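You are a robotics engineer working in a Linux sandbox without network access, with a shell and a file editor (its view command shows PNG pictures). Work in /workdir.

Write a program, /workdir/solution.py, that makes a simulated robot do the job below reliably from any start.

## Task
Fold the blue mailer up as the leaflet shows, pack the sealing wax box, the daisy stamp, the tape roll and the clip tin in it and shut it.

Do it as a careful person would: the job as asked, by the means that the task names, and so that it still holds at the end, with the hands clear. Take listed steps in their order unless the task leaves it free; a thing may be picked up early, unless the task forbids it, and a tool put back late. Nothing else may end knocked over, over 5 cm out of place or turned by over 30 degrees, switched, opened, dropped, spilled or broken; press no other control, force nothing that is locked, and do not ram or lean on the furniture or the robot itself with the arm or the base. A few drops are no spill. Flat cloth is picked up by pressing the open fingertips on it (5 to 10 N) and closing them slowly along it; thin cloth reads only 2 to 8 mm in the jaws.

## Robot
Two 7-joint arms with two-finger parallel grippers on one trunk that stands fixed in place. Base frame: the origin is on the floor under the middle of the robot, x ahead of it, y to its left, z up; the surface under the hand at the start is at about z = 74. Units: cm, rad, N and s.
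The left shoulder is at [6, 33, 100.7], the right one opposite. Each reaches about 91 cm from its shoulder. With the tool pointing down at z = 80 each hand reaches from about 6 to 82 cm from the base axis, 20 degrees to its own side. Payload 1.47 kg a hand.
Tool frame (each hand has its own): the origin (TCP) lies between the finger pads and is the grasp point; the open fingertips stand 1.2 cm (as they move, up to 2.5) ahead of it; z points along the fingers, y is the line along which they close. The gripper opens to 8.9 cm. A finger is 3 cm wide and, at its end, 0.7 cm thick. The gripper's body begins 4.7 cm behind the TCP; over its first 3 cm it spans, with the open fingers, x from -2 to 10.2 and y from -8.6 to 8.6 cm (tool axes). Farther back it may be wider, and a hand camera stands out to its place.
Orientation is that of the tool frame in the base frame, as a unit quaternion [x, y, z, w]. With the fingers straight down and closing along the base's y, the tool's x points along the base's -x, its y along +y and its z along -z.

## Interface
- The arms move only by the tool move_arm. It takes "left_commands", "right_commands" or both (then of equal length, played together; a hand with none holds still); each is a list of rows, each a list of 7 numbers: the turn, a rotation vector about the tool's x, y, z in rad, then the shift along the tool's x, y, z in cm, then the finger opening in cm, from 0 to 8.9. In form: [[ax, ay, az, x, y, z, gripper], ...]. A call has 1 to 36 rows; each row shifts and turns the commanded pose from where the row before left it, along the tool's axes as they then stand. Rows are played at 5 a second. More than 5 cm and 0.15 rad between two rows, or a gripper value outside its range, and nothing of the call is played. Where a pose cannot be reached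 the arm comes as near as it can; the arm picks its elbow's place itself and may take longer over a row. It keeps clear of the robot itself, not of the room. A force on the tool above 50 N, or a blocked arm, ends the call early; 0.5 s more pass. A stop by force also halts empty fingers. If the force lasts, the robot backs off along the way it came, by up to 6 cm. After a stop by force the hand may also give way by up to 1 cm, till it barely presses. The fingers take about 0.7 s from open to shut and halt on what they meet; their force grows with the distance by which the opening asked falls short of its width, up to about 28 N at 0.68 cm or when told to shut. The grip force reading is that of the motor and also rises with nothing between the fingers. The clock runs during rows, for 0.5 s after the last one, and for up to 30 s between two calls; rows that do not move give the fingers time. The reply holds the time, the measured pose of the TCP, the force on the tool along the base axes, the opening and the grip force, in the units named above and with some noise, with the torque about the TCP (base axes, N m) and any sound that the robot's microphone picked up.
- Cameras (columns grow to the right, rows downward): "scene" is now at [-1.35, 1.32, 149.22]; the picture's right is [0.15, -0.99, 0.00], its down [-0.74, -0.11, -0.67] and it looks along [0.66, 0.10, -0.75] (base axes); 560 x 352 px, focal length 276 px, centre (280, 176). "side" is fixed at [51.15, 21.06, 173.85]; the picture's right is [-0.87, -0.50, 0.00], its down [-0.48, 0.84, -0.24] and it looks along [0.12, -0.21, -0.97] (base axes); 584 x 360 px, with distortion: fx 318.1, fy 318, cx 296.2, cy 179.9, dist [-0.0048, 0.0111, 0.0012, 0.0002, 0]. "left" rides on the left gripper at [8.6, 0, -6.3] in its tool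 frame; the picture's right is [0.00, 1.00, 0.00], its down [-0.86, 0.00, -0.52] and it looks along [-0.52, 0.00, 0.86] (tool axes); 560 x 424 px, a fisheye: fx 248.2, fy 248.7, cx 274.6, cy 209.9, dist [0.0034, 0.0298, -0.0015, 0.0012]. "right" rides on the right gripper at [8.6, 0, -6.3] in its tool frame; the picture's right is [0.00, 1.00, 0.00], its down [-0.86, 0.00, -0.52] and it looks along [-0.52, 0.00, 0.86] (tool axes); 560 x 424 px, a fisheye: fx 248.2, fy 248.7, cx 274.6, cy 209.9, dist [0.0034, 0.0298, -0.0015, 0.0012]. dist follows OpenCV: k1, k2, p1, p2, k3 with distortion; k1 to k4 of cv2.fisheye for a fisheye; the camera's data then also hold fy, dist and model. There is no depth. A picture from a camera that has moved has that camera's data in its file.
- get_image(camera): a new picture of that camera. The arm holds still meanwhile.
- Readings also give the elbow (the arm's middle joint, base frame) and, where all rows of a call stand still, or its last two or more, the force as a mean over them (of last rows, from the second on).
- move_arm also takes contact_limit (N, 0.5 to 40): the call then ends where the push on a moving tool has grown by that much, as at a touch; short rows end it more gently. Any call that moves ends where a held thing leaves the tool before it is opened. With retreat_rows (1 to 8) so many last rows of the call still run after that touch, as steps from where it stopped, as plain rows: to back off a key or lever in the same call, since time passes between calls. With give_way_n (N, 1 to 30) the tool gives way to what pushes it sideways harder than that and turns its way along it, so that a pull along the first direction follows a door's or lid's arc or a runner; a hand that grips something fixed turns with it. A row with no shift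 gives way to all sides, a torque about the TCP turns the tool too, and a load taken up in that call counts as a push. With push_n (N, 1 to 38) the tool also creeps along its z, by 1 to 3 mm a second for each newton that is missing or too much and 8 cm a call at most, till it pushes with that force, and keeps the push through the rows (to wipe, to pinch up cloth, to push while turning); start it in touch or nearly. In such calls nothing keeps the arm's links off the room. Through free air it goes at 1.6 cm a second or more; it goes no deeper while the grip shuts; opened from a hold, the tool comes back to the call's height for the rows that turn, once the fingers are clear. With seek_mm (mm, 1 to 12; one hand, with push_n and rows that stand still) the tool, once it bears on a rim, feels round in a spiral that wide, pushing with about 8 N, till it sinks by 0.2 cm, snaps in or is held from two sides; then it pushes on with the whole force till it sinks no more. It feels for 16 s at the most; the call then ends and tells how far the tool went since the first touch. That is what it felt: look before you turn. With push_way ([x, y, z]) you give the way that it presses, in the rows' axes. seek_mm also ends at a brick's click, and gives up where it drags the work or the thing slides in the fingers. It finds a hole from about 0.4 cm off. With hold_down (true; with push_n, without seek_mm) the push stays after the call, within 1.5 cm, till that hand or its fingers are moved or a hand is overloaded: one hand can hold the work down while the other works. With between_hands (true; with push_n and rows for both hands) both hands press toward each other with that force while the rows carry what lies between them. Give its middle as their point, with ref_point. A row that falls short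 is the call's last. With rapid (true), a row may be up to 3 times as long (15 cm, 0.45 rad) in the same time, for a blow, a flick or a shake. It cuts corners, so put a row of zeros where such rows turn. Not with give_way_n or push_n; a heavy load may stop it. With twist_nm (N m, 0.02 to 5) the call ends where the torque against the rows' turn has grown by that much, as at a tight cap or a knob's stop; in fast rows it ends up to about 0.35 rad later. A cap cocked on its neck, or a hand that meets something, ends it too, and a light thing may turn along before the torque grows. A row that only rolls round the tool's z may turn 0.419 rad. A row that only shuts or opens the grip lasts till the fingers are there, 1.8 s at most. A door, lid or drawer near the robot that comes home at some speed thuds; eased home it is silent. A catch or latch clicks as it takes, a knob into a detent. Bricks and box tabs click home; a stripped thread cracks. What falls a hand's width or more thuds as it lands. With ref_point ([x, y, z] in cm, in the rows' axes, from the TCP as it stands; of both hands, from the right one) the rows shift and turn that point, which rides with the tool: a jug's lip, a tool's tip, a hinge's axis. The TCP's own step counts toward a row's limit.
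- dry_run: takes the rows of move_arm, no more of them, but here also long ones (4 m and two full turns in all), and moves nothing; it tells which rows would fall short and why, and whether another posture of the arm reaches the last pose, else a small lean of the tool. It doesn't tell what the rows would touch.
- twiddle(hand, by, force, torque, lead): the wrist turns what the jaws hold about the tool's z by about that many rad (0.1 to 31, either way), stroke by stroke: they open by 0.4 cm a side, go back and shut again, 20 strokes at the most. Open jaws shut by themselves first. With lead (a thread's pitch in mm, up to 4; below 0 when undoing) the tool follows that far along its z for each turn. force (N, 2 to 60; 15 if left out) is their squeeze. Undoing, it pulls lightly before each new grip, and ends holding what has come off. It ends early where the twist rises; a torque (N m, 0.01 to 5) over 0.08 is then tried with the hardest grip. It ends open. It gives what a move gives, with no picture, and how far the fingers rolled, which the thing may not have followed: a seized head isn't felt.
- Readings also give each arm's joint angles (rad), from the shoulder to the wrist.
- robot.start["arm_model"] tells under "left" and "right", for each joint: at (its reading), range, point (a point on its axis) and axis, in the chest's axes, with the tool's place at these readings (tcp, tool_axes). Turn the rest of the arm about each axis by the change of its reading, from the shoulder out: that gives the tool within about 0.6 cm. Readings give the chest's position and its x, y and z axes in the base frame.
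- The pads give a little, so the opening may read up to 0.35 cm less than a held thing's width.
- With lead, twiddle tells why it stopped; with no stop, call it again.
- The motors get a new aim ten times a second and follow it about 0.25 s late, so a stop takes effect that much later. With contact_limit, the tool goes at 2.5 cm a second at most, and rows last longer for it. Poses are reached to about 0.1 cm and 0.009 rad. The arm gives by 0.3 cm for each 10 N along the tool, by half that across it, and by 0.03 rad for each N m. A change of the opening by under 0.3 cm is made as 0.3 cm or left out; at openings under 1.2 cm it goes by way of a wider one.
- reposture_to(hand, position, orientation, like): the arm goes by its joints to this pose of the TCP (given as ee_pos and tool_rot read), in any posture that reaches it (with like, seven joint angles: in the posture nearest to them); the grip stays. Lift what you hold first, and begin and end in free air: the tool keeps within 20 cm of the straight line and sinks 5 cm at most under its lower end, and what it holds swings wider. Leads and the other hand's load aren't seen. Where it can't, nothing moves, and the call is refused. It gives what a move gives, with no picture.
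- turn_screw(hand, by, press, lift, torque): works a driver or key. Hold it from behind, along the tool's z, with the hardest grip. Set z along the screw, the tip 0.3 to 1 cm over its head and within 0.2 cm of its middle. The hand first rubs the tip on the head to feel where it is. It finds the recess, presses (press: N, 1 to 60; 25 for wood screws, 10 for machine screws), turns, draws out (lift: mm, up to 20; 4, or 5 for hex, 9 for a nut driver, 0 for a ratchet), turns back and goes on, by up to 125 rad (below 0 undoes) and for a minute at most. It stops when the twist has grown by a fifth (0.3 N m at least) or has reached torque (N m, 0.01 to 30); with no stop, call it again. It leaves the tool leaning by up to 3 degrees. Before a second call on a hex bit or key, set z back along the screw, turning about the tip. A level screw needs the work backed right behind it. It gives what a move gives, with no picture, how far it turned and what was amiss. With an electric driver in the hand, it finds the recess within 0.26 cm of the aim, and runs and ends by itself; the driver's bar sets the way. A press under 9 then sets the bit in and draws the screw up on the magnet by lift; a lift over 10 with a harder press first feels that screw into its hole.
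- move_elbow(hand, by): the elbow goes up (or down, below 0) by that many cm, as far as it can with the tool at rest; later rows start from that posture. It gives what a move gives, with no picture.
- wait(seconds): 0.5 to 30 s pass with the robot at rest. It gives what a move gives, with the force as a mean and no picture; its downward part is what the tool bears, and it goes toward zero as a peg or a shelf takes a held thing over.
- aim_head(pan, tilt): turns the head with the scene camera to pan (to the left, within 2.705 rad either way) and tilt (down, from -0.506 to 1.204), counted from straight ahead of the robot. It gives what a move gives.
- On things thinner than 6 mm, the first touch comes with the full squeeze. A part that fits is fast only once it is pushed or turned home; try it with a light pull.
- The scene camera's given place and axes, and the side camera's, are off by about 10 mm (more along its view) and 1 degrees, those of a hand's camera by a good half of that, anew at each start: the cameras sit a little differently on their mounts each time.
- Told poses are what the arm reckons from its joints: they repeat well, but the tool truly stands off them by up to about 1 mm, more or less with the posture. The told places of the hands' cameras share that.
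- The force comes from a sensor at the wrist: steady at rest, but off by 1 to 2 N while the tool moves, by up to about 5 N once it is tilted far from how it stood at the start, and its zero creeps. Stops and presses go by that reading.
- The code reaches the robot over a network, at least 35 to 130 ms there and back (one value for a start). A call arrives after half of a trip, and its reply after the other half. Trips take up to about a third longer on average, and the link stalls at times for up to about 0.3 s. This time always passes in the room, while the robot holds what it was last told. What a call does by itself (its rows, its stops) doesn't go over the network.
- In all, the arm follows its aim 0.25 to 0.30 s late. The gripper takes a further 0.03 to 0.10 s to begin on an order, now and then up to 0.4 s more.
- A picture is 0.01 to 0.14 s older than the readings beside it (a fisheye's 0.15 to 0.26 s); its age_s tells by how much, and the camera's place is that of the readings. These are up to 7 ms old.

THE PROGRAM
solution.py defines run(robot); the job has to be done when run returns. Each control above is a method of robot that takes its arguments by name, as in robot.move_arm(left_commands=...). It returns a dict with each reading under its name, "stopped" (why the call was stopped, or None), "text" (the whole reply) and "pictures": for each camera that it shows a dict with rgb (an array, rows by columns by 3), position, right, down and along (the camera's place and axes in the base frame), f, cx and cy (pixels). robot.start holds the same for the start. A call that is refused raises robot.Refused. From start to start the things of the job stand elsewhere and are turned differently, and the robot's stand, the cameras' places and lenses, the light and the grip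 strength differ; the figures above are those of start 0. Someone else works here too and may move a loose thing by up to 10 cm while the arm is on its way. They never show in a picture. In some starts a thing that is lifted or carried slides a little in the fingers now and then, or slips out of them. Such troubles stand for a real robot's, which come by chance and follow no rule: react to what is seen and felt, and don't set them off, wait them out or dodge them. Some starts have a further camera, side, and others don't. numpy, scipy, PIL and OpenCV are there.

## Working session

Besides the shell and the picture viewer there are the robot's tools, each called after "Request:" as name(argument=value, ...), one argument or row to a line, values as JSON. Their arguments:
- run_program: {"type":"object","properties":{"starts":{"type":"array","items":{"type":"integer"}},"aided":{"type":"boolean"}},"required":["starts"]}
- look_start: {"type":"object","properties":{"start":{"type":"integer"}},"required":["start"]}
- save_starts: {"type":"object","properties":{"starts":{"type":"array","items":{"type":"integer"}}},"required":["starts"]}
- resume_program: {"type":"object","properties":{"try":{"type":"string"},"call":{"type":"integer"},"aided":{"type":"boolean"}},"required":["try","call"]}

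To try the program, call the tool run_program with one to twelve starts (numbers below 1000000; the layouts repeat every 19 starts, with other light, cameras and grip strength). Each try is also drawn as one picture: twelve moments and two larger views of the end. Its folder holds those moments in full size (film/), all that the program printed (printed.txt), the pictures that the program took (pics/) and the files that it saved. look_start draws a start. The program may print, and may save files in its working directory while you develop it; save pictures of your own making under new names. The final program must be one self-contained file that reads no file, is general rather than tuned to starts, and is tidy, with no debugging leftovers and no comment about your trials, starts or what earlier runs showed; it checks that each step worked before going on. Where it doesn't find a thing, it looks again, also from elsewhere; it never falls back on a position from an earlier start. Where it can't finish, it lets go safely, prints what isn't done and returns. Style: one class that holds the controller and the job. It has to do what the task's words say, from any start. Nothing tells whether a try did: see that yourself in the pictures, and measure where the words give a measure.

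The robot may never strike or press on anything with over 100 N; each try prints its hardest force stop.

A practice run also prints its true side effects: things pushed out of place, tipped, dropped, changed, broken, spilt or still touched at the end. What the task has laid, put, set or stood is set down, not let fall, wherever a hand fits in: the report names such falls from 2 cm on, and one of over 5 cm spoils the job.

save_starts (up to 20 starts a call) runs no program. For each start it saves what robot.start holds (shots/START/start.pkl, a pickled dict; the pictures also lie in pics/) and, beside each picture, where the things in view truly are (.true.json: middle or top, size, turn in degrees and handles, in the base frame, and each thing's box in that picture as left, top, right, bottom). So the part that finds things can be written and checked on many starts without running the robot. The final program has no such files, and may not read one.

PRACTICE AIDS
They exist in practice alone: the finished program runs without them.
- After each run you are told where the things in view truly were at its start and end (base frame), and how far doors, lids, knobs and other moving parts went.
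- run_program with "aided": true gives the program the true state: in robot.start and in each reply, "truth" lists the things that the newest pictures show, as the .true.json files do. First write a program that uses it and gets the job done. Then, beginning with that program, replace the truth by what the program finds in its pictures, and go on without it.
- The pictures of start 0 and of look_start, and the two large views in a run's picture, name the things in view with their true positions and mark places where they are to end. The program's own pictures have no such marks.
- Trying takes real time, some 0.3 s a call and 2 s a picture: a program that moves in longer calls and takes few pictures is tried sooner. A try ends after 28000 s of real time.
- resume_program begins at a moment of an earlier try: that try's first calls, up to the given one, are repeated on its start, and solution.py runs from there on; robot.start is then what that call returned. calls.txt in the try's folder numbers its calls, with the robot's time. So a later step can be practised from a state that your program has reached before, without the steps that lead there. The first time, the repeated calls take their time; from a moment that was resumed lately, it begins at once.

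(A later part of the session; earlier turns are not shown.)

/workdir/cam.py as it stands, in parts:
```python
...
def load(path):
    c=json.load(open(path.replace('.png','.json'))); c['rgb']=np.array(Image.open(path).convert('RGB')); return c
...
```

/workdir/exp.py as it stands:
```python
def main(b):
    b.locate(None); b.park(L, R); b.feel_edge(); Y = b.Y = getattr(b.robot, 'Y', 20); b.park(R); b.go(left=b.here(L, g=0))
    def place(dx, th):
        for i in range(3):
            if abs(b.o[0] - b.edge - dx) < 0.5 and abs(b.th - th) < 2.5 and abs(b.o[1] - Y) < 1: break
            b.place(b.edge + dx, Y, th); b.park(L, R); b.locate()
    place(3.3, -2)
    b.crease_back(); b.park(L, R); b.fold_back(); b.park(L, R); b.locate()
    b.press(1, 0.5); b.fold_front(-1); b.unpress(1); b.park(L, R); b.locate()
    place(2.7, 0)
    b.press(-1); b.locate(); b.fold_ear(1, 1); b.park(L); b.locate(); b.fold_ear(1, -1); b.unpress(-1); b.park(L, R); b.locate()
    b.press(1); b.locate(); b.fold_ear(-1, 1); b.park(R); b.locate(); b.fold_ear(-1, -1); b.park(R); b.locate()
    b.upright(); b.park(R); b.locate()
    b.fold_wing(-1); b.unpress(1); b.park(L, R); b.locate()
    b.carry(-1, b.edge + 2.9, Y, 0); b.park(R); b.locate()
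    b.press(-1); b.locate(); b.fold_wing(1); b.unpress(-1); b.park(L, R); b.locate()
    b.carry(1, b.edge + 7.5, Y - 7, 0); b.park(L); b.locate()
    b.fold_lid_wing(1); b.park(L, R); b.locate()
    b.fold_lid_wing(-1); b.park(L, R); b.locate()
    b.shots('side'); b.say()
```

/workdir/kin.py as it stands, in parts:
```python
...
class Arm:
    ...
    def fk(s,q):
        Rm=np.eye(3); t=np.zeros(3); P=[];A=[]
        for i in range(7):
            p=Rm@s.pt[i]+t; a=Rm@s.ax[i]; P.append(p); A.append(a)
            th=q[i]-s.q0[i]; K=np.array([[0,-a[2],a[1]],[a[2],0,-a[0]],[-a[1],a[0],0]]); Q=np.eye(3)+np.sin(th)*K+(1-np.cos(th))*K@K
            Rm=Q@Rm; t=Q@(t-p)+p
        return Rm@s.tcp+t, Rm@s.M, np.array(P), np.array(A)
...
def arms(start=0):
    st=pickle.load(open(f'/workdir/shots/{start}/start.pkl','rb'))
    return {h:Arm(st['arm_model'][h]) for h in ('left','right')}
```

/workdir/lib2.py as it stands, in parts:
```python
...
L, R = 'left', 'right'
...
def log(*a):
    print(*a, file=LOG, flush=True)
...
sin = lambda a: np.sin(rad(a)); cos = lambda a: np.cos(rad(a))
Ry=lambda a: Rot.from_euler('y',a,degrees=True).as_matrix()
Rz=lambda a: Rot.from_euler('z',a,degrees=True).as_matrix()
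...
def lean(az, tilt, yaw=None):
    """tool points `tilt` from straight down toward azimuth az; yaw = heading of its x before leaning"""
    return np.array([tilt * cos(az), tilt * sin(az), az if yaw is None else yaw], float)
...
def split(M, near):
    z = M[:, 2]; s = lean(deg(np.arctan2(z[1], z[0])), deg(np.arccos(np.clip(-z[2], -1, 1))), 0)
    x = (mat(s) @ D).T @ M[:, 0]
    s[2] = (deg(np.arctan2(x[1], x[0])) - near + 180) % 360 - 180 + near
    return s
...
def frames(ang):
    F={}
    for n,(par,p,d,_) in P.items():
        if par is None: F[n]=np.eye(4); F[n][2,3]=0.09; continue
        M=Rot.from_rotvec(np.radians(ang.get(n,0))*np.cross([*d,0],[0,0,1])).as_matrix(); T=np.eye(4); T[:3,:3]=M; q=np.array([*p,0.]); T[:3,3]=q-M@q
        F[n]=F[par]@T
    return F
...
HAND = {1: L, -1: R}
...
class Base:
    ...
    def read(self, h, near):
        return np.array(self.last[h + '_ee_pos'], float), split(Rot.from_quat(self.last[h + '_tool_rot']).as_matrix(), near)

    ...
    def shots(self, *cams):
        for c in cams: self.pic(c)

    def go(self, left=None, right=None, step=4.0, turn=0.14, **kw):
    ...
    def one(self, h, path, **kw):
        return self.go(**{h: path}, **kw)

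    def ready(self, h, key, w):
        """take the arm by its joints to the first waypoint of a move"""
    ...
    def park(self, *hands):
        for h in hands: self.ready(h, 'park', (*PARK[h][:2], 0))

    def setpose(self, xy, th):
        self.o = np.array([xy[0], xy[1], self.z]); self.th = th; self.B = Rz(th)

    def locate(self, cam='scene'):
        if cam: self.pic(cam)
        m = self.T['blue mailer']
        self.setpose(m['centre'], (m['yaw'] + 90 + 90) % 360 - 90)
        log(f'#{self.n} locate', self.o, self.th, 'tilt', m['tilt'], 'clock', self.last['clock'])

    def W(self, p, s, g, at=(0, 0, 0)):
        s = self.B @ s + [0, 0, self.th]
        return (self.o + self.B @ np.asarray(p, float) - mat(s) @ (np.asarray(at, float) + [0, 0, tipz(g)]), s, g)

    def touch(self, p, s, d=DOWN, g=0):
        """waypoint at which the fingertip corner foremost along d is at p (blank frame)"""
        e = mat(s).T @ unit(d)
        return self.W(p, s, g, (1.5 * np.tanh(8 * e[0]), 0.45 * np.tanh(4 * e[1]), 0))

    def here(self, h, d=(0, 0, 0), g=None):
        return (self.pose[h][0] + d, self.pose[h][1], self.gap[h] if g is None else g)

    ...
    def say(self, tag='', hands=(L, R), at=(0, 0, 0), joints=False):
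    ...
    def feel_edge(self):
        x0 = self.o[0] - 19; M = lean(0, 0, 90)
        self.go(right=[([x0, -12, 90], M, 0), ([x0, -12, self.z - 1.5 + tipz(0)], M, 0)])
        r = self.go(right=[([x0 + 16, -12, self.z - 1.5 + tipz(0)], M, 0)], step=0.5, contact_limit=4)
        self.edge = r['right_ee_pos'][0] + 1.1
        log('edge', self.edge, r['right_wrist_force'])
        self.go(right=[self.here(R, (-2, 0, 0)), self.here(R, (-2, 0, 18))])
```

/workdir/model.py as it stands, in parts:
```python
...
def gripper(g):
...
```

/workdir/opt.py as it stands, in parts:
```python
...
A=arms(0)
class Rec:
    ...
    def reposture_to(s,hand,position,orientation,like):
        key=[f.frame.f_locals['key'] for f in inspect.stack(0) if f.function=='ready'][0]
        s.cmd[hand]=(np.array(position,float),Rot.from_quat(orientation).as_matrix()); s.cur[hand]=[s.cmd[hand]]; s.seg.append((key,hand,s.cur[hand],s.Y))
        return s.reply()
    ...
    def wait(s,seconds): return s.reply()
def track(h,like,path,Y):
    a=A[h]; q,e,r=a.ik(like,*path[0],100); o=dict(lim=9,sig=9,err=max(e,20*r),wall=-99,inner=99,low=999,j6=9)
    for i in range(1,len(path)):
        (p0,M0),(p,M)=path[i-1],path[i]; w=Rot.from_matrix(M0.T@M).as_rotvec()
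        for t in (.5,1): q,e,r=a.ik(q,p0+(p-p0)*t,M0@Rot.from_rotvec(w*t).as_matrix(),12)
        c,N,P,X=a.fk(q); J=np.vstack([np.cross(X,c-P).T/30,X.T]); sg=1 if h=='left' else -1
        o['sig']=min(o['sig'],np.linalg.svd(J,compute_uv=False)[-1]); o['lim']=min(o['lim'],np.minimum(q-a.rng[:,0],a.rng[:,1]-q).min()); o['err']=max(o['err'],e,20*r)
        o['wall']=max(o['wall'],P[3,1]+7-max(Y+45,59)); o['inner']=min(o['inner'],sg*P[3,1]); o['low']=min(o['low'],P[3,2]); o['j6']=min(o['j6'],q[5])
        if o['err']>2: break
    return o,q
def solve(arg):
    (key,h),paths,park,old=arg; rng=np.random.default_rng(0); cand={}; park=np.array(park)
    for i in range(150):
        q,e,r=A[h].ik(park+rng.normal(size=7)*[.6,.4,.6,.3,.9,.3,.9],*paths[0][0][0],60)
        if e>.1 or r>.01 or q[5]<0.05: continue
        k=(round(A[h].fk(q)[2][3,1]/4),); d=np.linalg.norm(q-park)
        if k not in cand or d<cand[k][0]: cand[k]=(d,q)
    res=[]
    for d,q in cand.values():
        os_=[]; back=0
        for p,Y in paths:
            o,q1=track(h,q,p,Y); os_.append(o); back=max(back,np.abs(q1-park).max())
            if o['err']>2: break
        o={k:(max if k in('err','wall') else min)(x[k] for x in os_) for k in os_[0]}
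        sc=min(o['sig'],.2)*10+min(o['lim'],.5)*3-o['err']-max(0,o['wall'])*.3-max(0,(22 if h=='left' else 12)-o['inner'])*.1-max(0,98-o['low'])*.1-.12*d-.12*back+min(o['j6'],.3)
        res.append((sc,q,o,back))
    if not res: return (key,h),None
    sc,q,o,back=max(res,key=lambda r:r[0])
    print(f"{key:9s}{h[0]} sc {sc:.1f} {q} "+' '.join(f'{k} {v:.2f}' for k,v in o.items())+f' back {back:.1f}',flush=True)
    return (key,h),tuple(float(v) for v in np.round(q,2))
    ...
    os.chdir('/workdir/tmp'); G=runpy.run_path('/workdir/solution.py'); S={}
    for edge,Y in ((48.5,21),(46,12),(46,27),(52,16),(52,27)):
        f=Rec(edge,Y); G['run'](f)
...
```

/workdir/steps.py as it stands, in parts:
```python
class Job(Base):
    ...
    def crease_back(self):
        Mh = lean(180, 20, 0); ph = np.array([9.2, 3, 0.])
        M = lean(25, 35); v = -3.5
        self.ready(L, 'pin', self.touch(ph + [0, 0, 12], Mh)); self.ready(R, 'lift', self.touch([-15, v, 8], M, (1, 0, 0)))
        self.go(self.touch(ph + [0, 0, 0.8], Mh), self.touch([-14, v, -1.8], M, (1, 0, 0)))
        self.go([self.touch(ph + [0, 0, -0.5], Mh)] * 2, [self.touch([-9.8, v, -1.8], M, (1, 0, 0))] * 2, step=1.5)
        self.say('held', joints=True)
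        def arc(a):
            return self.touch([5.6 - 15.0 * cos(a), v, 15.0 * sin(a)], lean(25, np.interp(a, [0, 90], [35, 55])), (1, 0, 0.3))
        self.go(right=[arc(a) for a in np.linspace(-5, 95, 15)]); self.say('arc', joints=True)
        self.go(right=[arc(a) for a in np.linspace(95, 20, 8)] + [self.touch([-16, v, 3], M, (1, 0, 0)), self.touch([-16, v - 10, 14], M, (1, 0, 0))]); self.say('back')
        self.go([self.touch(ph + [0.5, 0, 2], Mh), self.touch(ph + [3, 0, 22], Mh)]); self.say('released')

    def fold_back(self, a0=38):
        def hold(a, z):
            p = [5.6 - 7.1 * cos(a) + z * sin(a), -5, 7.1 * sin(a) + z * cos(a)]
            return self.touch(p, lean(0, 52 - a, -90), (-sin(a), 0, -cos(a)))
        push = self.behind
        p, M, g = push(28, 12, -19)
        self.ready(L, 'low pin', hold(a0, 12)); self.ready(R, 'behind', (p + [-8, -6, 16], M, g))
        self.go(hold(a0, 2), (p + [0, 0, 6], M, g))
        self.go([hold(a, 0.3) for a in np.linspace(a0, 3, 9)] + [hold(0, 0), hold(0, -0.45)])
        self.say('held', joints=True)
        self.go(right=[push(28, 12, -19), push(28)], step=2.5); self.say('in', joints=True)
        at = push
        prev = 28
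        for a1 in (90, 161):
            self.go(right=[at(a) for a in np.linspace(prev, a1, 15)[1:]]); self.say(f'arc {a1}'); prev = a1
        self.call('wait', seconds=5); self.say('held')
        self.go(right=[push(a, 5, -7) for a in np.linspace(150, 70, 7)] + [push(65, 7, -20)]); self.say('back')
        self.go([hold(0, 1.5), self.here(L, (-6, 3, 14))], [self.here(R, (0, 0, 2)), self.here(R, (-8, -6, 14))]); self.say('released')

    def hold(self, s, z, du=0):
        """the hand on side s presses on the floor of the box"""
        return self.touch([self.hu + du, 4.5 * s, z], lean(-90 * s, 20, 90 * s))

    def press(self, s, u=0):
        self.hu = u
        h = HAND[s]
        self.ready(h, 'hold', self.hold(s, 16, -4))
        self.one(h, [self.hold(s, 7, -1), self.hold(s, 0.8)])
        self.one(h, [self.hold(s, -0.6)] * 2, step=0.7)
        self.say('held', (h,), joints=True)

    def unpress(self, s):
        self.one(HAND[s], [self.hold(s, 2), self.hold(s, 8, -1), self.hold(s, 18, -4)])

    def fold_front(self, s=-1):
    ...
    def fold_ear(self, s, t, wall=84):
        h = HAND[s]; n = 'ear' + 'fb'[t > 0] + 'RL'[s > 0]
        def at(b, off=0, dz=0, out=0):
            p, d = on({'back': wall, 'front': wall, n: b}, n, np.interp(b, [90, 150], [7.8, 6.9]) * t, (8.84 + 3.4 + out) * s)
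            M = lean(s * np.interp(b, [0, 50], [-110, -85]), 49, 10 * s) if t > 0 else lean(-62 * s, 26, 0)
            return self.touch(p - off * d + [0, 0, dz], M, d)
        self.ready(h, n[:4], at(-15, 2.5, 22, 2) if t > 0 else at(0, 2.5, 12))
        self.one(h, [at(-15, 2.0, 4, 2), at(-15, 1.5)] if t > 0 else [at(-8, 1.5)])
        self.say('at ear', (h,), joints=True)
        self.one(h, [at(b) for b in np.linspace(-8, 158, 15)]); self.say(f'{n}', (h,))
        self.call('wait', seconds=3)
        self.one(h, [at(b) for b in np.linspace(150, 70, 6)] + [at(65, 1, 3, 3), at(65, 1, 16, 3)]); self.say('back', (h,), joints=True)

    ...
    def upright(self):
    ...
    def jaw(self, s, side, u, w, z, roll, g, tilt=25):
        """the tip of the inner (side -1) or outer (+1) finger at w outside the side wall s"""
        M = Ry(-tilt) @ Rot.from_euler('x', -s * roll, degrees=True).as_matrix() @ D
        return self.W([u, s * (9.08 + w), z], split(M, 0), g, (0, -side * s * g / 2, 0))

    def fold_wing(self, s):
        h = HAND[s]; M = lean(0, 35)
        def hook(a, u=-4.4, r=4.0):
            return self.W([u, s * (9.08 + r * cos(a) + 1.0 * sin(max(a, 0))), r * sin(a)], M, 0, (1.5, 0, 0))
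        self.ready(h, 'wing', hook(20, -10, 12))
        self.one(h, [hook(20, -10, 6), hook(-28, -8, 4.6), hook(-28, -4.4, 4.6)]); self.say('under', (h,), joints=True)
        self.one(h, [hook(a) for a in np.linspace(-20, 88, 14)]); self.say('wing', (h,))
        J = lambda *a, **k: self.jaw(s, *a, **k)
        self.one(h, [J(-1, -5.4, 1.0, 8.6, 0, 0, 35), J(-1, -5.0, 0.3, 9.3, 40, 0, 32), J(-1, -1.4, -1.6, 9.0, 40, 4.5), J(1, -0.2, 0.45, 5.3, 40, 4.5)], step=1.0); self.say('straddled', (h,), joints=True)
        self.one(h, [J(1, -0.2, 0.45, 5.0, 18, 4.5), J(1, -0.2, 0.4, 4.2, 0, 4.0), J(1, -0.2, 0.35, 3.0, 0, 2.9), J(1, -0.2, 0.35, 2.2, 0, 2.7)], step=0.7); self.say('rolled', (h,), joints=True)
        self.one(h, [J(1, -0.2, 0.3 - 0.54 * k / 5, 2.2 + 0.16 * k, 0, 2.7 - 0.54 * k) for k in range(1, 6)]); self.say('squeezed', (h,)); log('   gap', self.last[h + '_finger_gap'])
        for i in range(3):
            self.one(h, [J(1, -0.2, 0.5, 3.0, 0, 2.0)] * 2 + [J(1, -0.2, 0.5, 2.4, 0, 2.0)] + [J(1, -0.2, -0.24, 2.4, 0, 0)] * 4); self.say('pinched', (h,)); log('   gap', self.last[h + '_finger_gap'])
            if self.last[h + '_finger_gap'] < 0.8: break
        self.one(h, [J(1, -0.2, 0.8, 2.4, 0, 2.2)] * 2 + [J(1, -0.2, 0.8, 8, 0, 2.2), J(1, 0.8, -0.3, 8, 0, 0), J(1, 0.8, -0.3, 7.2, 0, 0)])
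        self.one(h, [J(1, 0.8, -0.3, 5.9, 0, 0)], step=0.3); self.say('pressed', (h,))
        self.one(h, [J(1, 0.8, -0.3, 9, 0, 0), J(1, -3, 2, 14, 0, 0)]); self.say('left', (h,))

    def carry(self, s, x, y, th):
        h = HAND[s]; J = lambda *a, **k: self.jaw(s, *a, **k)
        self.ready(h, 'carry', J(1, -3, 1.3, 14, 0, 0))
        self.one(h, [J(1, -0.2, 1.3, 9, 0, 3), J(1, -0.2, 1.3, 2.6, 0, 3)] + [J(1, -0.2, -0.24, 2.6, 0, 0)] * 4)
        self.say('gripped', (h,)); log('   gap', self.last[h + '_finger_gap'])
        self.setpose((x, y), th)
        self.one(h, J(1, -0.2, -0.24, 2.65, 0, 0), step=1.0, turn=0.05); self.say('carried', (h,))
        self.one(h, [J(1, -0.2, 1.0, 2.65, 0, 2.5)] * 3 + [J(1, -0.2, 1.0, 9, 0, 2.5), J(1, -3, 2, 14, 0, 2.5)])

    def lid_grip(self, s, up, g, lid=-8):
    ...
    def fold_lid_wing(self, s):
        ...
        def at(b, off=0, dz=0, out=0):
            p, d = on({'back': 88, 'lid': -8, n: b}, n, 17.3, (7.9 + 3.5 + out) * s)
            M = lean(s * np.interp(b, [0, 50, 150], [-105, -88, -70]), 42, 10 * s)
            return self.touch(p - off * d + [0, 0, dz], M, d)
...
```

```bash
cd /workdir && python3 - <<'E'
import re
s=open('steps.py').read()
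s=s.replace("self.go([self.touch(ph + [0.5, 0, 2], Mh), self.touch(ph + [3, 0, 22], Mh)])","self.go([self.touch(ph + [0.5, 0, 2], Mh), self.touch(ph + [0.5, 0, 10], Mh), self.touch(ph + [-5, 0, 18], Mh)])")
s=s.replace("self.ready(L, 'pin', self.touch(ph + [0, 0, 12], Mh))","self.ready(L, 'pin', self.touch(ph + [0, 0, 9], Mh))")
s=s.replace("self.go([hold(0, 1.5), self.here(L, (-6, 3, 14))]","self.go([hold(0, 1.5), self.here(L, (0, 0, 12))]")
s=s.replace("self.ready(h, n[:4], at(-15, 2.5, 22, 2) if t > 0 else at(0, 2.5, 12))","self.ready(h, n[:4], at(-15, 2.0, 10, 5) if t > 0 else at(0, 2.5, 12))")
s=s.replace("""        h = HAND[s]; M = lean(0, 35)
        def hook(a, u=-4.4, r=4.0):
            return self.W([u, s * (9.08 + r * cos(a) + 1.0 * sin(max(a, 0))), r * sin(a)], M, 0, (1.5, 0, 0))
        self.ready(h, 'wing', hook(20, -10, 12))
        self.one(h, [hook(20, -10, 6), hook(-28, -8, 4.6), hook(-28, -4.4, 4.6)]); self.say('under', (h,), joints=True)
        self.one(h, [hook(a) for a in np.linspace(-20, 88, 14)]); self.say('wing', (h,))
        J = lambda *a, **k: self.jaw(s, *a, **k)
        self.one(h, [J(-1, -5.4, 1.0, 8.6, 0, 0, 35), J(-1, -5.0, 0.3, 9.3, 40, 0, 32),""","""        h = HAND[s]; roll = 35 if s > 0 else 0
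        M = split(Ry(-35) @ Rot.from_euler('x', -s * roll, degrees=True).as_matrix() @ D, 0)
        def hook(a, u=-4.4, r=4.0):
            return self.W([u, s * (9.08 + r * cos(a) + (0.5 if roll else 1.0) * sin(max(a, 0))), r * sin(a)], M, 0, (1.5, 0, 0))
        self.ready(h, 'wing', hook(50, -7.5, 12))
        self.one(h, [hook(20, -7.5, 6), hook(-28, -7.0, 4.6), hook(-28, -4.4, 4.6)]); self.say('under', (h,), joints=True)
        self.one(h, [hook(a) for a in np.linspace(-20, 88, 14)]); self.say('wing', (h,))
        J = lambda *a, **k: self.jaw(s, *a, **k)
        self.one(h, [J(-1, -5.4, 0.5 if roll else 1.0, 8.6, roll, 0, 35), J(-1, -5.0, 0.3, 9.3, 40, 0, 32),""")
s=s.replace("J(1, -3, 2, 14, 0, 0)]); self.say('left'","J(1, -0.5, 2, 13, 0, 0)]); self.say('left'")
s=s.replace("self.ready(h, 'carry', J(1, -3, 1.3, 14, 0, 0))","self.ready(h, 'carry', J(1, -0.5, 1.3, 13, 0, 0))").replace("J(1, -3, 2, 14, 0, 2.5)])","J(1, -0.5, 2, 13, 0, 2.5)])")
open('steps.py','w').write(s)
o=open('opt.py').read()
o=o.replace("s.seg.append((key,hand,s.cur[hand],s.Y))","s.seg.append((key,hand,s.cur[hand],(s.Y,tuple(s.box))))")
o=o.replace("def track(h,like,path,Y):\n    a=A[h];","""import model as MD
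GP=np.concatenate(list(MD.gripper(0).values()))[::60]
UP=dict(back=85,lid=-10); UP2=dict(UP,front=87); EARS=dict(UP2,earfL=88,earfR=88,earbL=88,earbR=88); BOX=dict(EARS,**{k+x:90 for k in('outer','top','inner') for x in 'LR'})
STAGE={'drag':({},{}),'pin':({},'raised'),'lift':({},'raised'),'low pin':('raised',UP),'behind':('raised',UP),'hold':(UP2,UP2),'front':(UP,UP2),'earb':(UP2,UP2),'earf':(UP2,EARS),'front up':(EARS,EARS),'back up':(EARS,EARS),'wing':(EARS,BOX)}
_S={}
def cloud(st):
    k=str(st)
    if k not in _S:
        ang=dict(back=38) if st=='raised' else st; pts=[]
        for n,T in MD.frames(ang).items():
            q=np.array(MD.P[n][3],float); G=np.stack(np.meshgrid(*[np.linspace(a,b,int(b-a)+2) for a,b in zip(q.min(0),q.max(0))]),-1).reshape(-1,2)
            pts.append(np.c_[G,0*G[:,0]]@T[:3,:3].T+T[:3,3])
        pts=np.concatenate(pts)
        if st=='raised': pts=(pts-[5.6,0,0])@MD.Ry(38).T+[5.6,0,0]
        from scipy.spatial import cKDTree
        _S[k]=cKDTree(pts)
    return _S[k]
def sweep(h,q0,q1,box,st):
    d=99;wall=-99
    for t in np.linspace(0,1,14):
        p,M,P,_=A[h].fk(q0+(q1-q0)*t); X=GP@M.T+p; wall=max(wall,X[:,1].max(),P[3:,1].max()+7)
        d=min(d,cloud(st).query((X-[box[0],box[1],74])@MD.Rz(box[2]))[0].min(),X[:,2].min()-76)
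    return d,wall
def track(h,like,path,Y,key=None,park=None):
    Y,box=Y
    a=A[h];""")
o=o.replace("    for i in range(1,len(path)):\n        (p0,M0)","    q0=q\n    for i in range(1,len(path)):\n        (p0,M0)")
o=o.replace("        if o['err']>2: break\n    return o,q","        if o['err']>2: break\n    st=STAGE.get(key,(BOX,BOX)); s0,s1=sweep(h,park,q0,box,st[0]),sweep(h,park,q,box,st[1]); o['in']=s0[0]; o['out']=s1[0]; o['wall']=max(o['wall'],max(s0[1],s1[1])-max(Y+45,59))\n    return o,q")
o=o.replace("o,q1=track(h,q,p,Y);","o,q1=track(h,q,p,Y,key,park);").replace("+min(o['j6'],.3)","+min(o['j6'],.3)-.4*max(0,3-min(o['in'],o['out']))")
o=o.replace("(48.5,21),(46,12)","(48.5,21),(46,12)")
open('opt.py','w').write(o)
E
./mk && time python3 opt.py; python3 -c "
from kin import *
print(arms(0)['left'].rng.T)"
```

```text
drag     r sc 2.9 [-0.03  0.71  0.73  1.64 -0.08  0.47 -1.05] lim 0.65 sig 0.23 err 0.03 wall -51.07 inner 23.87 low 109.02 j6 -0.19 in 10.61 out 6.89 back 1.5
drag     l sc 3.3 [-0.25  0.16  0.15  2.06  0.22  0.85 -1.81] lim 0.67 sig 0.23 err 0.01 wall -16.12 inner 31.92 low 123.01 j6 0.31 in 12.55 out 10.55 back 1.9
pin      l sc 3.2 [0.13 0.68 0.03 1.36 0.02 1.45 0.12] lim 0.98 sig 0.17 err 0.03 wall -16.12 inner 26.55 low 112.29 j6 1.18 in 7.55 out 12.86 back 1.0
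lift     r sc 2.0 [ 0.48  0.47  0.71  2.08 -1.41  0.66  1.83] lim 0.35 sig 0.12 err 0.03 wall -44.91 inner 14.94 low 114.87 j6 0.21 in 4.77 out 7.26 back 1.6
low pin  l sc 1.4 [-0.67  0.43  1.1   2.01 -0.67  0.79 -0.82] lim 0.27 sig 0.11 err 0.02 wall -16.12 inner 26.20 low 123.82 j6 0.13 in 8.31 out 4.34 back 2.8
hold     l sc 3.4 [-0.05 -0.07  0.08  2.27  0.43  1.    1.32] lim 0.82 sig 0.31 err 0.03 wall -16.12 inner 30.92 low 124.30 j6 0.49 in 9.40 out 10.18 back 1.6
behind   r sc 3.1 [ 0.24  0.4  -0.16  1.89  1.46  1.25 -0.67] lim 0.74 sig 0.17 err 0.03 wall -60.01 inner 14.34 low 102.81 j6 0.86 in 13.72 out 12.85 back 1.4
front    r sc 3.2 [ 0.81  0.31  0.3   2.2  -1.27  0.52  1.87] lim 0.62 sig 0.19 err 0.03 wall -48.07 inner 12.80 low 113.66 j6 0.31 in 4.76 out 8.24 back 1.6
hold     r sc 3.2 [ 0.95  0.47 -0.17  1.62  0.42  0.84  2.14] lim 0.78 sig 0.23 err 0.03 wall -46.26 inner 12.00 low 110.37 j6 0.49 in 9.25 out 10.03 back 2.2
earb     l sc -1.6 [-0.58  0.99  0.41  1.03  0.34  1.69 -0.13] lim 0.45 sig 0.00 err 1.79 wall -2.87 inner 35.89 low 100.59 j6 0.63 in 0.31 out 4.01 back 1.3
earb     r sc 1.9 [0.27 0.87 0.07 1.22 0.86 1.25 0.12] lim 0.59 sig 0.06 err 0.03 wall -57.57 inner 18.52 low 100.23 j6 0.32 in 2.76 out 6.32 back 1.2
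earf     l sc 2.7 [-0.05 -0.39 -0.2   2.69  0.53  0.78 -0.6 ] lim 0.30 sig 0.18 err 0.02 wall -16.12 inner 29.74 low 127.17 j6 0.33 in 9.37 out 10.03 back 0.6
front up r sc 3.2 [-0.18  0.55  1.31  2.22 -1.51  0.84  1.76] lim 0.62 sig 0.19 err 0.02 wall -50.97 inner 20.47 low 114.02 j6 0.51 in 6.51 out 7.00 back 1.9
earf     r sc 2.6 [ 2.22  0.6  -1.46  2.22  1.22  0.71 -0.  ] lim 0.62 sig 0.20 err 0.02 wall -55.57 inner 5.87 low 111.89 j6 0.41 in 5.46 out 6.30 back 1.8
wing     r sc 1.2 [-0.74 -1.65  1.56  2.29  1.54  1.02  0.14] lim 0.26 sig 0.32 err 0.03 wall -45.26 inner 3.24 low 94.14 j6 0.85 in 5.96 out 7.11 back 2.0
back up  r sc 3.2 [ 0.31  0.33 -0.24  2.04  1.39  1.37 -0.77] lim 0.76 sig 0.18 err 0.03 wall -60.01 inner 18.30 low 103.65 j6 1.03 in 12.83 out 12.83 back 1.5
carry    r sc 3.4 [ 1.01  0.4  -0.17  1.85 -0.44  0.65  1.19] lim 0.98 sig 0.24 err 0.03 wall -47.84 inner 12.10 low 116.45 j6 0.31 in 6.91 out 6.70 back 1.2
carry    l sc 1.6 [-1.32 -0.92  1.34  2.55  1.37  0.84 -0.88] lim 0.53 sig 0.30 err 0.03 wall -16.12 inner 5.66 low 112.28 j6 0.63 in 7.22 out 3.13 back 1.6
lid      r sc 0.0 [0.25 0.68 0.27 1.09 0.44 1.19 1.91] lim 0.45 sig 0.00 err 1.09 wall -56.76 inner 19.96 low 107.59 j6 0.88 in 5.23 out 4.25 back 2.1
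wing     l sc -0.4 [-1.02 -0.09  0.45  2.68  1.24  0.94 -1.77] lim 0.28 sig 0.03 err 0.03 wall -8.44 inner 22.91 low 123.94 j6 -0.21 in 5.70 out 1.38 back 2.5
lid      l sc 3.3 [-0.06  0.46  0.01  1.37  0.61  1.45  1.42] lim 1.16 sig 0.23 err 0.02 wall -16.12 inner 30.35 low 121.05 j6 1.03 in 5.36 out 4.41 back 1.6
flap     l sc -1.0 [-0.2   0.8  -0.01  0.94  0.66  1.75 -0.03] lim 0.31 sig 0.00 err 1.88 wall -12.83 inner 30.80 low 105.77 j6 0.58 in 4.91 out 8.73 back 1.1
flap     r sc -0.8 [0.15 0.81 0.17 0.98 0.62 1.39 0.32] lim 0.29 sig 0.00 err 1.62 wall -58.86 inner 22.26 low 102.58 j6 0.25 in 5.84 out 8.85 back 1.0
[[-3.05433 -2.02458 -3.05433 -0.05236 -3.05433 -1.65806 -3.05433]
 [ 3.05433  2.05949  3.05433  3.15905  3.05433  3.10669  3.05433]]
real	0m31.977s
user	0m58.672s
sys	0m0.255s
```

```bash
cd /workdir && for r in 027 028 029 031; do echo == $r; cat runs/${r}_*/log.txt | cut -c1-200 | head -22; done; python3 - <<'E'
import json,glob,numpy as np
for i in range(19):
    T={}
    for f in glob.glob(f'shots/{i}/pics/*.true.json'):
        for t in json.load(open(f))['things']: T[t['name']]=t
    m=T['blue mailer']; t=T.get('gift tray')
    if t is None: print(i,'no tray'); continue
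    a=np.radians(t['yaw']); R=np.array([[np.cos(a),-np.sin(a)],[np.sin(a),np.cos(a)]])
    c=np.array([[sx*t['size'][0]/2,sy*t['size'][1]/2] for sx in(1,-1) for sy in(1,-1)])@R.T+t['centre'][:2]
    c=c[np.argsort(-c[:,1])][:2]; c=c[np.argsort(c[:,0])]
    print(i,m['centre'][:2],m['yaw']+90,'tray left corners',np.round(c,0).tolist(),[n for n in T if 'mailer' not in n and n not in('gift tray','sealing wax box','daisy stamp','tape roll','clip tin')], 'side' if glob.glob(f'shots/{i}/pics/*side.png') else '')
E
```

```text
== 027
== 028
#1 locate [51.6 24.3 74. ] -2.0 tilt 0 clock 196.6
#1 start: L [0.1 3.2 0.7] F[-1.5 1.8 15.4] g0.0 J[-0.1 0.3 0.1 2.2 0.6 0.6 1.0] R [2.4 -26.4 19.8] F[-1.4 1.5 0.4] g0.0 J[-1.0 1.3 1.5 2.2 -0.1 0.5 0.1] | [0.0 0.0 0.1] y0 t0 back 87, front 87, Lback 
reposture right [-1.058, 0.353, 1.815, 1.881, -0.351, 1.36, 0.33]
  -> [0.567, -0.058, 0.003, 1.897, 0.002, 1.297, 0.045] 202.2
reposture right [0.567, -0.058, 0.003, 1.897, 0.002, 1.297, 0.045]
  -> [0.564, -0.056, 0.005, 1.897, 0.0, 1.297, 0.047] 203.0
#5 locate [51.6 24.3 74. ] -2.0 tilt 0 clock 203.0
#6 under: R [-5.7 -13.3 -3.1] F[0.1 0.1 -0.3] g0.0 J[0.6 0.7 0.4 1.9 -1.4 0.7 2.1] | [0.0 -0.1 0.1] y0 t0  
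#7 wing: R [-5.7 -10.3 3.1] F[0.3 -0.9 0.1] | [0.4 -0.1 0.1] y2 t0 back 83, Router 87 
#8 K0: R [-5.5 -10.3 8.5] F[-0.1 -0.4 -0.3] | [0.4 -0.1 0.1] y2 t0 Rinner 2, Rwall top 3 
   gap 0.0 22.2
#9 K1: R [-5.1 -9.6 9.2] F[-0.7 0.9 0.4] | [0.4 -0.1 0.1] y2 t0 Rinner 3, Rwall top 4, Router 89 
   gap 0.0 22.7
#10 K2: R [-0.9 -9.4 7.6] F[-1.1 -0.0 0.9] | [0.4 -0.1 0.1] y2 t0 Rwall top 25, Rinner 13, Router 90, Rlid wing 1 
   gap 4.49 0.0
#11 K3: R [-0.9 -8.0 6.5] F[-0.5 0.7 1.2] | [0.4 -0.1 0.1] y2 t0 Rwall top 54, Rinner 12, Rfront ear 98, Rback ear -24 
   gap 4.49 0.6
#12 K4: R [-0.7 -7.6 5.5] F[-0.8 0.6 0.9] | [0.4 -0.1 0.1] y2 t0 Rwall top 87, Rinner 10, Rfront ear 91 
   gap 4.49 0.3
#13 K5: R [-0.3 -7.7 4.0] F[-0.7 0.8 0.7] | [0.4 -0.1 0.1] y2 t0 Rwall top 101, Rinner 26, Router 89 
   gap 4.0 0.6
#14 K6: R [-0.3 -8.3 2.9] F[-0.0 1.2 0.0] | [0.4 -0.1 0.1] y2 t0 Rwall top 104, Rfront ear 90, Rinner 49, Router 90, back 81 
== 029
#1 locate [52.  24.2 74. ] 0.0 tilt 0 clock 227.6
[{'name': 'blue mailer right inner wall', 'centre': [52.0, 15.9, 77.1], 'handles': [[52.0, 16.1, 75.1]], 'moves': 'turns', 'axis': [-1.0, -0.01, 0.0], 'pivot': [52.0, 15.5, 79.9], 'now': 95.5, 'shut_o
#2 K0: R [-0.2 -8.7 9.0] F[0.2 0.1 -0.1] | [0.0 0.0 0.1] y0 t0 Rwall top 78, front 87, back 81, Rinner 95, Router 89, Rfront ear 89, Lfront ear -8, Lback ear -15, Rlid wing 1 
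   gap 2.48 0.1
#3 K1: R [-0.2 -8.8 2.4] F[0.0 0.0 -0.1] | [0.0 0.0 0.1] y0 t0 Rwall top 78, Rinner 95, Router 89, Rfront ear 89, front 87, back 81, Rback ear -24, Lfront ear -8, Lback ear -15 
   gap 2.48 0.1
#4 K2: R [-0.3 -8.7 2.5] F[-0.1 0.9 0.0] | [0.0 0.0 0.1] y0 t0 Rwall top 78, Rinner 96, Router 89, Rfront ear 89, front 87, back 81, Rback ear -24, Lfront ear -8, Lback ear -15 
   gap 1.27 0.6
#5 K3: R [-0.2 -8.8 2.5] F[-1.6 2.0 0.5] | [0.0 0.0 0.1] y0 t0 Rwall top 74, Rinner 102, Router 90, Rfront ear 90, front 87, back 81, Rback ear -24, Lfront ear -8, Lback ear -15 
   gap 0.92 2.8
#6 K4: R [-0.2 -8.8 2.5] F[-1.2 3.5 -0.1] | [0.0 0.0 0.1] y0 t0 Rwall top 74, Rinner 102, Router 90, Rfront ear 90, front 87, back 81, Rback ear -24, Lfront ear -8, Lback ear -15 
   gap 0.92 2.9
clock: 236.1
left_ee_pos: [52.05, 28.23, 76.96]
left_tool_rot: [0.715, 0.678, -0.119, 0.124]
left_wrist_force: [1.2, 1.3, 13.2]
left_mean force: [1.42, 1.17, 13.14]
left_moment: [0.01, 0.02, -0.03]
left_finger_gap: 0.0
left_gripper_force: 21.8
left_joint angles: [-0.082, 0.346, 0.08, 2.248, 0.56, 0.63, 1.042]
left_elbow: [20.79, 33.8, 126.5]
== 031
#1 locate [52.  24.2 74. ] 0.0 tilt 0 clock 227.6
#2 K0: R [-0.2 -8.7 9.0] F[0.1 0.2 -0.1] | [0.0 0.0 0.1] y0 t0 Rwall top 78, front 87, back 81, Rinner 95, Router 89, Lfront ear -8, Lback ear -15, Rlid wing 1 
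   gap 2.48 0.2
#3 K1: R [-0.2 -8.8 2.4] F[-0.1 0.2 -0.2] | [0.0 0.0 0.1] y0 t0 Rback ear -24 
   gap 2.48 0.0
#4 K2: R [-0.2 -8.9 2.5] F[0.3 2.5 1.1] | [0.0 0.0 0.1] y0 t0 Rwall top 72, Rinner 108 
   gap 0.65 28.1
#5 K3: R [-0.3 -8.7 2.5] F[0.0 0.2 -0.2] | [0.0 0.0 0.1] y0 t0 Rwall top 80, Rinner 99 
   gap 2.52 0.0
#6 K4: R [-0.2 -8.7 9.0] F[0.0 0.0 -0.3] | [0.0 0.0 0.1] y0 t0  
   gap 2.52 0.0
#7 K5: R [0.8 -8.7 8.1] F[0.0 0.1 0.0] | [0.0 0.0 0.1] y0 t0  
   gap 0.0 20.7
#8 K6: R [0.8 -8.8 6.6] F[-0.2 0.2 0.9] | [0.0 0.0 0.1] y0 t0 Rwall top 84, Rinner 96 
   gap 0.0 21.8
#9 !! heard: click, click
#9 K7: R [0.8 -8.7 6.5] F[-0.6 -0.4 4.1] | [0.0 -0.1 0.1] y0 t0 Rwall top 88, Rinner 91 
   gap 0.0 22.4
#10 K8: R [0.8 -8.6 6.5] F[-2.0 -2.0 9.6] | [0.0 0.0 0.1] y0 t0 Router 90 
   gap 0.0 21.9
#11 K9: R [0.8 -8.7 9.0] F[0.2 0.2 0.0] | [0.0 -0.1 0.1] y0 t0 Router 90 
   gap 0.0 20.2
0 [58.6, 23.9] 2.0 tray left corners [[61.0, -3.0], [80.0, -1.0]] [] side
1 [59.1, 21.2] 21.0 tray left corners [[51.0, -7.0], [69.0, -1.0]] [] side
2 no tray
3 [63.6, 20.4] 9.0 tray left corners [[56.0, -4.0], [80.0, -4.0]] [] side
4 no tray
5 [62.6, 28.7] 3.0 tray left corners [[61.0, 1.0], [79.0, -2.0]] [] side
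6 [58.5, 24.5] 18.0 tray left corners [[54.0, -6.0], [73.0, -6.0]] [] side
7 [60.6, 13.0] 15.0 tray left corners [[52.0, -20.0], [76.0, -14.0]] [] side
8 no tray
9 no tray
10 [63.9, 24.8] -3.0 tray left corners [[52.0, -1.0], [76.0, -1.0]] [] side
11 no tray
12 [59.0, 17.5] 18.0 tray left corners [[51.0, -4.0], [75.0, -8.0]] [] side
13 no tray
14 no tray
15 [62.1, 28.7] 10.0 tray left corners [[64.0, 2.0], [87.0, -6.0]] [] side
16 [59.2, 17.1] 18.0 tray left corners [[55.0, -8.0], [79.0, -6.0]] [] side
17 [60.5, 23.2] 30.0 tray left corners [[50.0, -3.0], [69.0, 1.0]] [] side
18 [62.0, 23.6] -3.0 tray left corners [[55.0, 3.0], [78.0, -2.0]] [] side
```

```bash
cd /workdir && python3 - <<'E'
o=open('opt.py').read()
o=o.replace("o['j6']=min(o['j6'],q[5])","o['j6']=min(o['j6'],abs(q[5]))")
o=o.replace("if e>.1 or r>.01 or q[5]<0.05: continue\n        k=(round(A[h].fk(q)[2][3,1]/4),)","if e>.1 or r>.01: continue\n        k=(round(A[h].fk(q)[2][3,1]/3),round(A[h].fk(q)[2][3,2]/8),q[5]>0)")
o=o.replace("park+rng.normal(size=7)*[.6,.4,.6,.3,.9,.3,.9]","park-[0,0,0,0,0,2.1*(i%2),0]+rng.normal(size=7)*[.7,.5,.7,.3,.9,.3,.9]").replace("range(150)","range(300)")
o=o.replace("    d=99;wall=-99\n","    d=99;wall=-99; a,b=A[h].fk(q0)[0],A[h].fk(q1)[0]; dev=0\n")
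o=o.replace("X[:,2].min()-76)\n    return d,wall","X[:,2].min()-76)\n        dev=max(dev,np.linalg.norm(p-a-(b-a)*np.clip((p-a)@(b-a)/((b-a)@(b-a)),0,1)),4*(min(a[2],b[2])-p[2]))\n    return d,wall,dev")
o=o.replace("o['out']=s1[0];","o['out']=s1[0]; o['dev']=max(s0[2],s1[2]);").replace("k in('err','wall')","k in('err','wall','dev')").replace("-.4*max(0,3-","-.3*max(0,o['dev']-15)-.4*max(0,3-")
o=o.replace("""    sc,q,o,back=max(res,key=lambda r:r[0])
    print(""","""    res.sort(key=lambda r:r[0])
    for sc,q,o,back in res[-int(os.environ.get('TOP',1)):]: print(""")
open('opt.py','w').write(o)
s=open('steps.py').read()
s=s.replace("""    def carry(self, s, x, y, th):
        h = HAND[s]; J = lambda *a, **k: self.jaw(s, *a, **k)
        self.ready(h, 'carry', J(1, -0.5, 1.3, 13, 0, 0))
        self.one(h, [J(1, -0.2, 1.3, 9, 0, 3), J(1, -0.2, 1.3, 2.6, 0, 3)] + [J(1, -0.2, -0.24, 2.6, 0, 0)] * 4)
        self.say('gripped', (h,)); log('   gap', self.last[h + '_finger_gap'])
        self.setpose((x, y), th)
        self.one(h, J(1, -0.2, -0.24, 2.65, 0, 0), step=1.0, turn=0.05); self.say('carried', (h,))
        self.one(h, [J(1, -0.2, 1.0, 2.65, 0, 2.5)] * 3 + [J(1, -0.2, 1.0, 9, 0, 2.5), J(1, -0.5, 2, 13, 0, 2.5)])
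""","""    def grip(self, s):
        h = HAND[s]; J = lambda *a, **k: self.jaw(s, *a, **k)
        self.ready(h, 'carry', J(1, -0.5, 1.3, 13, 0, 0))
        self.one(h, [J(1, -0.2, 1.3, 9, 0, 3), J(1, -0.2, 1.3, 2.6, 0, 3)] + [J(1, -0.2, -0.24, 2.6, 0, 0)] * 4)
        self.say('gripped', (h,)); log('   gap', self.last[h + '_finger_gap'])

    def carry(self, s, x, y, th):
        h = HAND[s]; J = lambda *a, **k: self.jaw(s, *a, **k)
        self.setpose((x, y), th)
        self.one(h, J(1, -0.2, -0.24, 2.6, 0, 0), step=1.0, turn=0.05); self.say('carried', (h,))

    def ungrip(self, s):
        h = HAND[s]; J = lambda *a, **k: self.jaw(s, *a, **k)
        self.one(h, [J(1, -0.2, 1.0, 2.65, 0, 2.5)] * 3 + [J(1, -0.2, 1.0, 9, 0, 2.5), J(1, -0.5, 2, 13, 0, 2.5)])
""")
open('steps.py','w').write(s)
open('exp.py','w').write('''
def main(b):
    b.locate(None); b.park(L, R); b.feel_edge(); Y = b.Y = getattr(b.robot, 'Y', 20); b.park(R); b.go(left=b.here(L, g=0))
    def place(dx, th):
        for i in range(3):
            if abs(b.o[0] - b.edge - dx) < 0.5 and abs(b.th - th) < 2.5 and abs(b.o[1] - Y) < 1: break
            b.place(b.edge + dx, Y, th); b.park(L, R); b.locate()
    place(3.3, -2)
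    b.crease_back(); b.park(L, R); b.fold_back(); b.park(L, R); b.locate()
    b.press(1, 0.5); b.fold_front(-1); b.unpress(1); b.park(L, R); b.locate()
    place(2.7, 0)
    b.press(1); b.locate(); b.fold_ear(-1, 1); b.park(R); b.locate(); b.fold_ear(-1, -1); b.park(R); b.locate()
    b.upright(); b.park(R); b.locate()
    b.fold_wing(-1); b.unpress(1); b.park(L, R); b.locate()
    Y2 = max(Y - 11, 10)
    b.grip(-1); b.carry(-1, b.edge + 2.7, Y2, 0); b.locate()
    b.fold_ear(1, 1); b.park(L); b.locate(); b.fold_ear(1, -1); b.park(L); b.locate()
    b.fold_wing(1); b.park(L); b.locate()
    b.carry(-1, b.edge + 6.0, Y2 + 2, 0); b.ungrip(-1); b.park(R); b.locate()
    b.fold_lid_wing(1); b.park(L, R); b.locate()
    b.fold_lid_wing(-1); b.park(L, R); b.locate()
    b.shots('side'); b.say()
''')
E
./mk && time TOP=3 python3 opt.py wing earb earf carry lid flap 'low pin'
```

```text
earb     r sc 1.9 [0.2  0.87 0.19 1.23 0.77 1.21 0.15] lim 0.60 sig 0.06 err 0.03 wall -57.58 inner 19.83 low 100.31 j6 0.23 in 2.69 out 6.32 dev 4.21 back 1.2
earb     r sc 1.9 [0.29 0.87 0.03 1.22 0.89 1.26 0.11] lim 0.58 sig 0.05 err 0.03 wall -57.57 inner 18.07 low 100.05 j6 0.35 in 2.79 out 6.32 dev 4.31 back 1.2
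earb     r sc 1.9 [ 0.49  0.89 -0.3   1.2   1.12  1.38  0.04] lim 0.56 sig 0.05 err 0.03 wall -57.61 inner 14.50 low 99.66 j6 0.56 in 3.02 out 6.32 dev 4.49 back 1.3
low pin  l sc 1.5 [-0.66  0.42  1.08  2.01 -0.65  0.78 -0.83] lim 0.28 sig 0.11 err 0.02 wall -16.12 inner 26.44 low 123.95 j6 0.13 in 8.52 out 4.34 dev 14.44 back 2.8
low pin  l sc 2.4 [ 2.28 -0.82 -1.68  1.97 -1.1   1.08 -0.58] lim 0.29 sig 0.19 err 0.03 wall -2.95 inner 36.57 low 116.44 j6 0.67 in 12.18 out 5.78 dev 13.77 back 2.3
low pin  l sc 2.5 [ 2.27 -0.89 -1.64  1.96 -1.16  1.14 -0.56] lim 0.31 sig 0.27 err 0.02 wall -1.95 inner 37.83 low 114.55 j6 0.77 in 12.18 out 6.30 dev 14.34 back 2.3
earf     r sc 1.6 [ 1.57  0.12 -0.7   2.3   0.52  0.34  0.43] lim 0.55 sig 0.06 err 0.03 wall -55.19 inner 10.13 low 116.52 j6 0.14 in 9.53 out 7.62 dev 10.40 back 1.9
earf     r sc 2.0 [0.73 0.09 0.13 2.32 0.29 0.3  0.6 ] lim 0.57 sig 0.08 err 0.03 wall -55.49 inner 15.77 low 117.88 j6 0.00 in 9.52 out 10.08 dev 3.03 back 0.8
earf     r sc 2.2 [0.15 0.12 0.7  2.33 0.12 0.29 0.73] lim 0.58 sig 0.10 err 0.02 wall -55.05 inner 18.93 low 116.99 j6 0.00 in 9.48 out 9.79 dev 4.65 back 0.9
carry    r sc 3.4 [ 1.05  0.4  -0.21  1.85 -0.41  0.65  1.17] lim 0.94 sig 0.23 err 0.03 wall -48.39 inner 11.80 low 116.51 j6 0.26 in 6.91 out 4.37 dev 3.25 back 1.1
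carry    r sc 3.4 [ 0.58  0.42  0.33  1.82 -0.71  0.75  1.35] lim 0.98 sig 0.25 err 0.03 wall -48.39 inner 15.46 low 116.18 j6 0.41 in 6.80 out 4.21 dev 3.46 back 1.3
carry    r sc 3.4 [ 1.02  0.4  -0.18  1.85 -0.44  0.65  1.18] lim 0.94 sig 0.22 err 0.03 wall -48.39 inner 12.04 low 116.55 j6 0.27 in 6.91 out 4.36 dev 3.28 back 1.1
wing     r sc -2.2 [ 0.46  0.7   0.88  1.96  1.71 -1.07 -0.98] lim 0.36 sig 0.06 err 0.03 wall -44.45 inner 6.05 low 104.77 j6 0.00 in 4.50 out 4.77 dev 24.04 back 1.5
wing     r sc -2.2 [ 0.79  0.55  0.46  1.94  1.93 -0.86 -1.07] lim 0.44 sig 0.06 err 0.03 wall -44.42 inner 5.50 low 105.61 j6 0.03 in 5.36 out 5.19 dev 24.63 back 1.4
wing     r sc -2.1 [-0.77 -1.15  1.73  2.31  1.2   0.58  0.24] lim 0.61 sig 0.19 err 0.03 wall -46.77 inner 3.64 low 103.16 j6 0.33 in 5.96 out 7.12 dev 29.70 back 2.0
earb     l sc 3.3 [ 0.02  0.84 -0.35  1.26  0.91  1.7  -0.29] lim 0.88 sig 0.18 err 0.03 wall -8.51 inner 29.40 low 110.18 j6 0.99 in 3.74 out 6.26 dev 5.75 back 1.0
earb     l sc 3.3 [-0.17  0.81 -0.03  1.28  0.72  1.6  -0.21] lim 0.87 sig 0.18 err 0.03 wall -8.09 inner 33.83 low 110.78 j6 0.85 in 3.54 out 6.26 dev 5.28 back 0.9
earb     l sc 3.3 [-0.32  0.81  0.2   1.29  0.58  1.53 -0.15] lim 0.86 sig 0.18 err 0.03 wall -7.74 inner 34.59 low 110.72 j6 0.75 in 3.01 out 6.26 dev 5.01 back 0.9
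earf     l sc 2.6 [ 0.18 -0.42 -0.05  2.75  0.62  0.63 -0.34] lim 0.30 sig 0.16 err 0.02 wall -16.12 inner 28.48 low 127.19 j6 0.32 in 9.37 out 10.03 dev 2.14 back 0.6
earf     l sc 2.6 [ 0.17 -0.42 -0.03  2.75  0.62  0.63 -0.34] lim 0.30 sig 0.16 err 0.02 wall -16.12 inner 28.59 low 127.19 j6 0.31 in 9.37 out 10.03 dev 2.16 back 0.6
earf     l sc 2.7 [-0.07 -0.43  0.2   2.74  0.75  0.69 -0.44] lim 0.31 sig 0.17 err 0.02 wall -16.12 inner 30.24 low 127.19 j6 0.27 in 9.37 out 10.03 dev 2.55 back 0.6
lid      r sc 2.5 [ 0.44  0.57 -0.07  1.24  0.67  1.22  1.77] lim 0.79 sig 0.12 err 0.03 wall -52.89 inner 19.70 low 113.94 j6 0.91 in 5.23 out 4.25 dev 1.89 back 1.9
lid      r sc 2.5 [0.36 0.57 0.05 1.24 0.6  1.2  1.8 ] lim 0.79 sig 0.12 err 0.03 wall -52.89 inner 20.45 low 113.98 j6 0.88 in 5.23 out 4.25 dev 2.03 back 1.9
lid      r sc 2.5 [ 0.62  0.6  -0.37  1.22  0.84  1.3   1.71] lim 0.77 sig 0.11 err 0.01 wall -52.89 inner 17.85 low 113.50 j6 1.00 in 5.23 out 4.25 dev 2.75 back 1.8
flap     l sc 2.4 [-0.44  0.73  0.46  1.13  0.39  1.58  0.08] lim 0.79 sig 0.11 err 0.14 wall -8.46 inner 35.43 low 111.89 j6 0.57 in 5.67 out 8.96 dev 12.31 back 0.9
flap     l sc 2.4 [-0.31  0.7   0.23  1.12  0.53  1.62  0.01] lim 0.79 sig 0.11 err 0.14 wall -8.84 inner 33.77 low 112.10 j6 0.61 in 5.86 out 8.96 dev 8.36 back 0.8
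flap     l sc 2.4 [-0.2   0.69  0.05  1.11  0.63  1.66 -0.03] lim 0.79 sig 0.11 err 0.14 wall -9.11 inner 32.78 low 112.25 j6 0.63 in 6.05 out 8.96 dev 7.37 back 0.8
wing     l sc -2.0 [ 1.02 -1.3  -1.81  2.85 -1.43  0.44  0.31] lim 0.28 sig 0.17 err 0.02 wall 10.76 inner 51.55 low 97.21 j6 0.28 in 5.70 out 7.33 dev 17.93 back 2.0
wing     l sc -0.3 [-1.6  -1.26  1.39  2.88  1.97  1.84 -1.53] lim 0.19 sig 0.27 err 0.03 wall -12.44 inner 3.25 low 101.35 j6 1.08 in 5.69 out 7.33 dev 17.36 back 1.6
wing     l sc 0.8 [-1.49 -0.82  1.28  2.86  1.8   1.44 -1.64] lim 0.23 sig 0.23 err 0.02 wall -12.44 inner 5.97 low 113.14 j6 0.65 in 5.70 out 7.34 dev 12.78 back 1.5
lid      l sc 3.4 [ 0.17  0.41 -0.24  1.45  0.71  1.45  1.39] lim 1.28 sig 0.26 err 0.03 wall -16.12 inner 29.77 low 122.32 j6 1.14 in 5.36 out 4.41 dev 2.49 back 1.5
lid      l sc 3.4 [-0.03  0.4   0.01  1.46  0.61  1.4   1.44] lim 1.29 sig 0.26 err 0.03 wall -16.12 inner 32.19 low 122.53 j6 1.09 in 5.36 out 4.41 dev 2.15 back 1.5
lid      l sc 3.4 [ 0.44  0.47 -0.62  1.44  0.86  1.53  1.32] lim 1.27 sig 0.25 err 0.01 wall -14.52 inner 26.01 low 121.33 j6 1.23 in 5.36 out 4.41 dev 2.80 back 1.4
flap     r sc 2.5 [ 0.4   0.73 -0.33  1.12  0.95  1.5   0.16] lim 0.72 sig 0.10 err 0.03 wall -59.61 inner 17.71 low 110.31 j6 0.42 in 7.31 out 8.85 dev 2.96 back 1.0
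flap     r sc 2.5 [0.14 0.7  0.13 1.14 0.66 1.37 0.25] lim 0.75 sig 0.10 err 0.03 wall -59.41 inner 22.35 low 110.68 j6 0.24 in 6.72 out 8.85 dev 3.94 back 0.8
flap     r sc 2.5 [0.19 0.7  0.04 1.14 0.72 1.4  0.23] lim 0.74 sig 0.10 err 0.03 wall -59.45 inner 21.43 low 110.70 j6 0.28 in 7.02 out 8.85 dev 3.47 back 0.9
real	0m50.020s
user	1m31.333s
sys	0m0.227s
```

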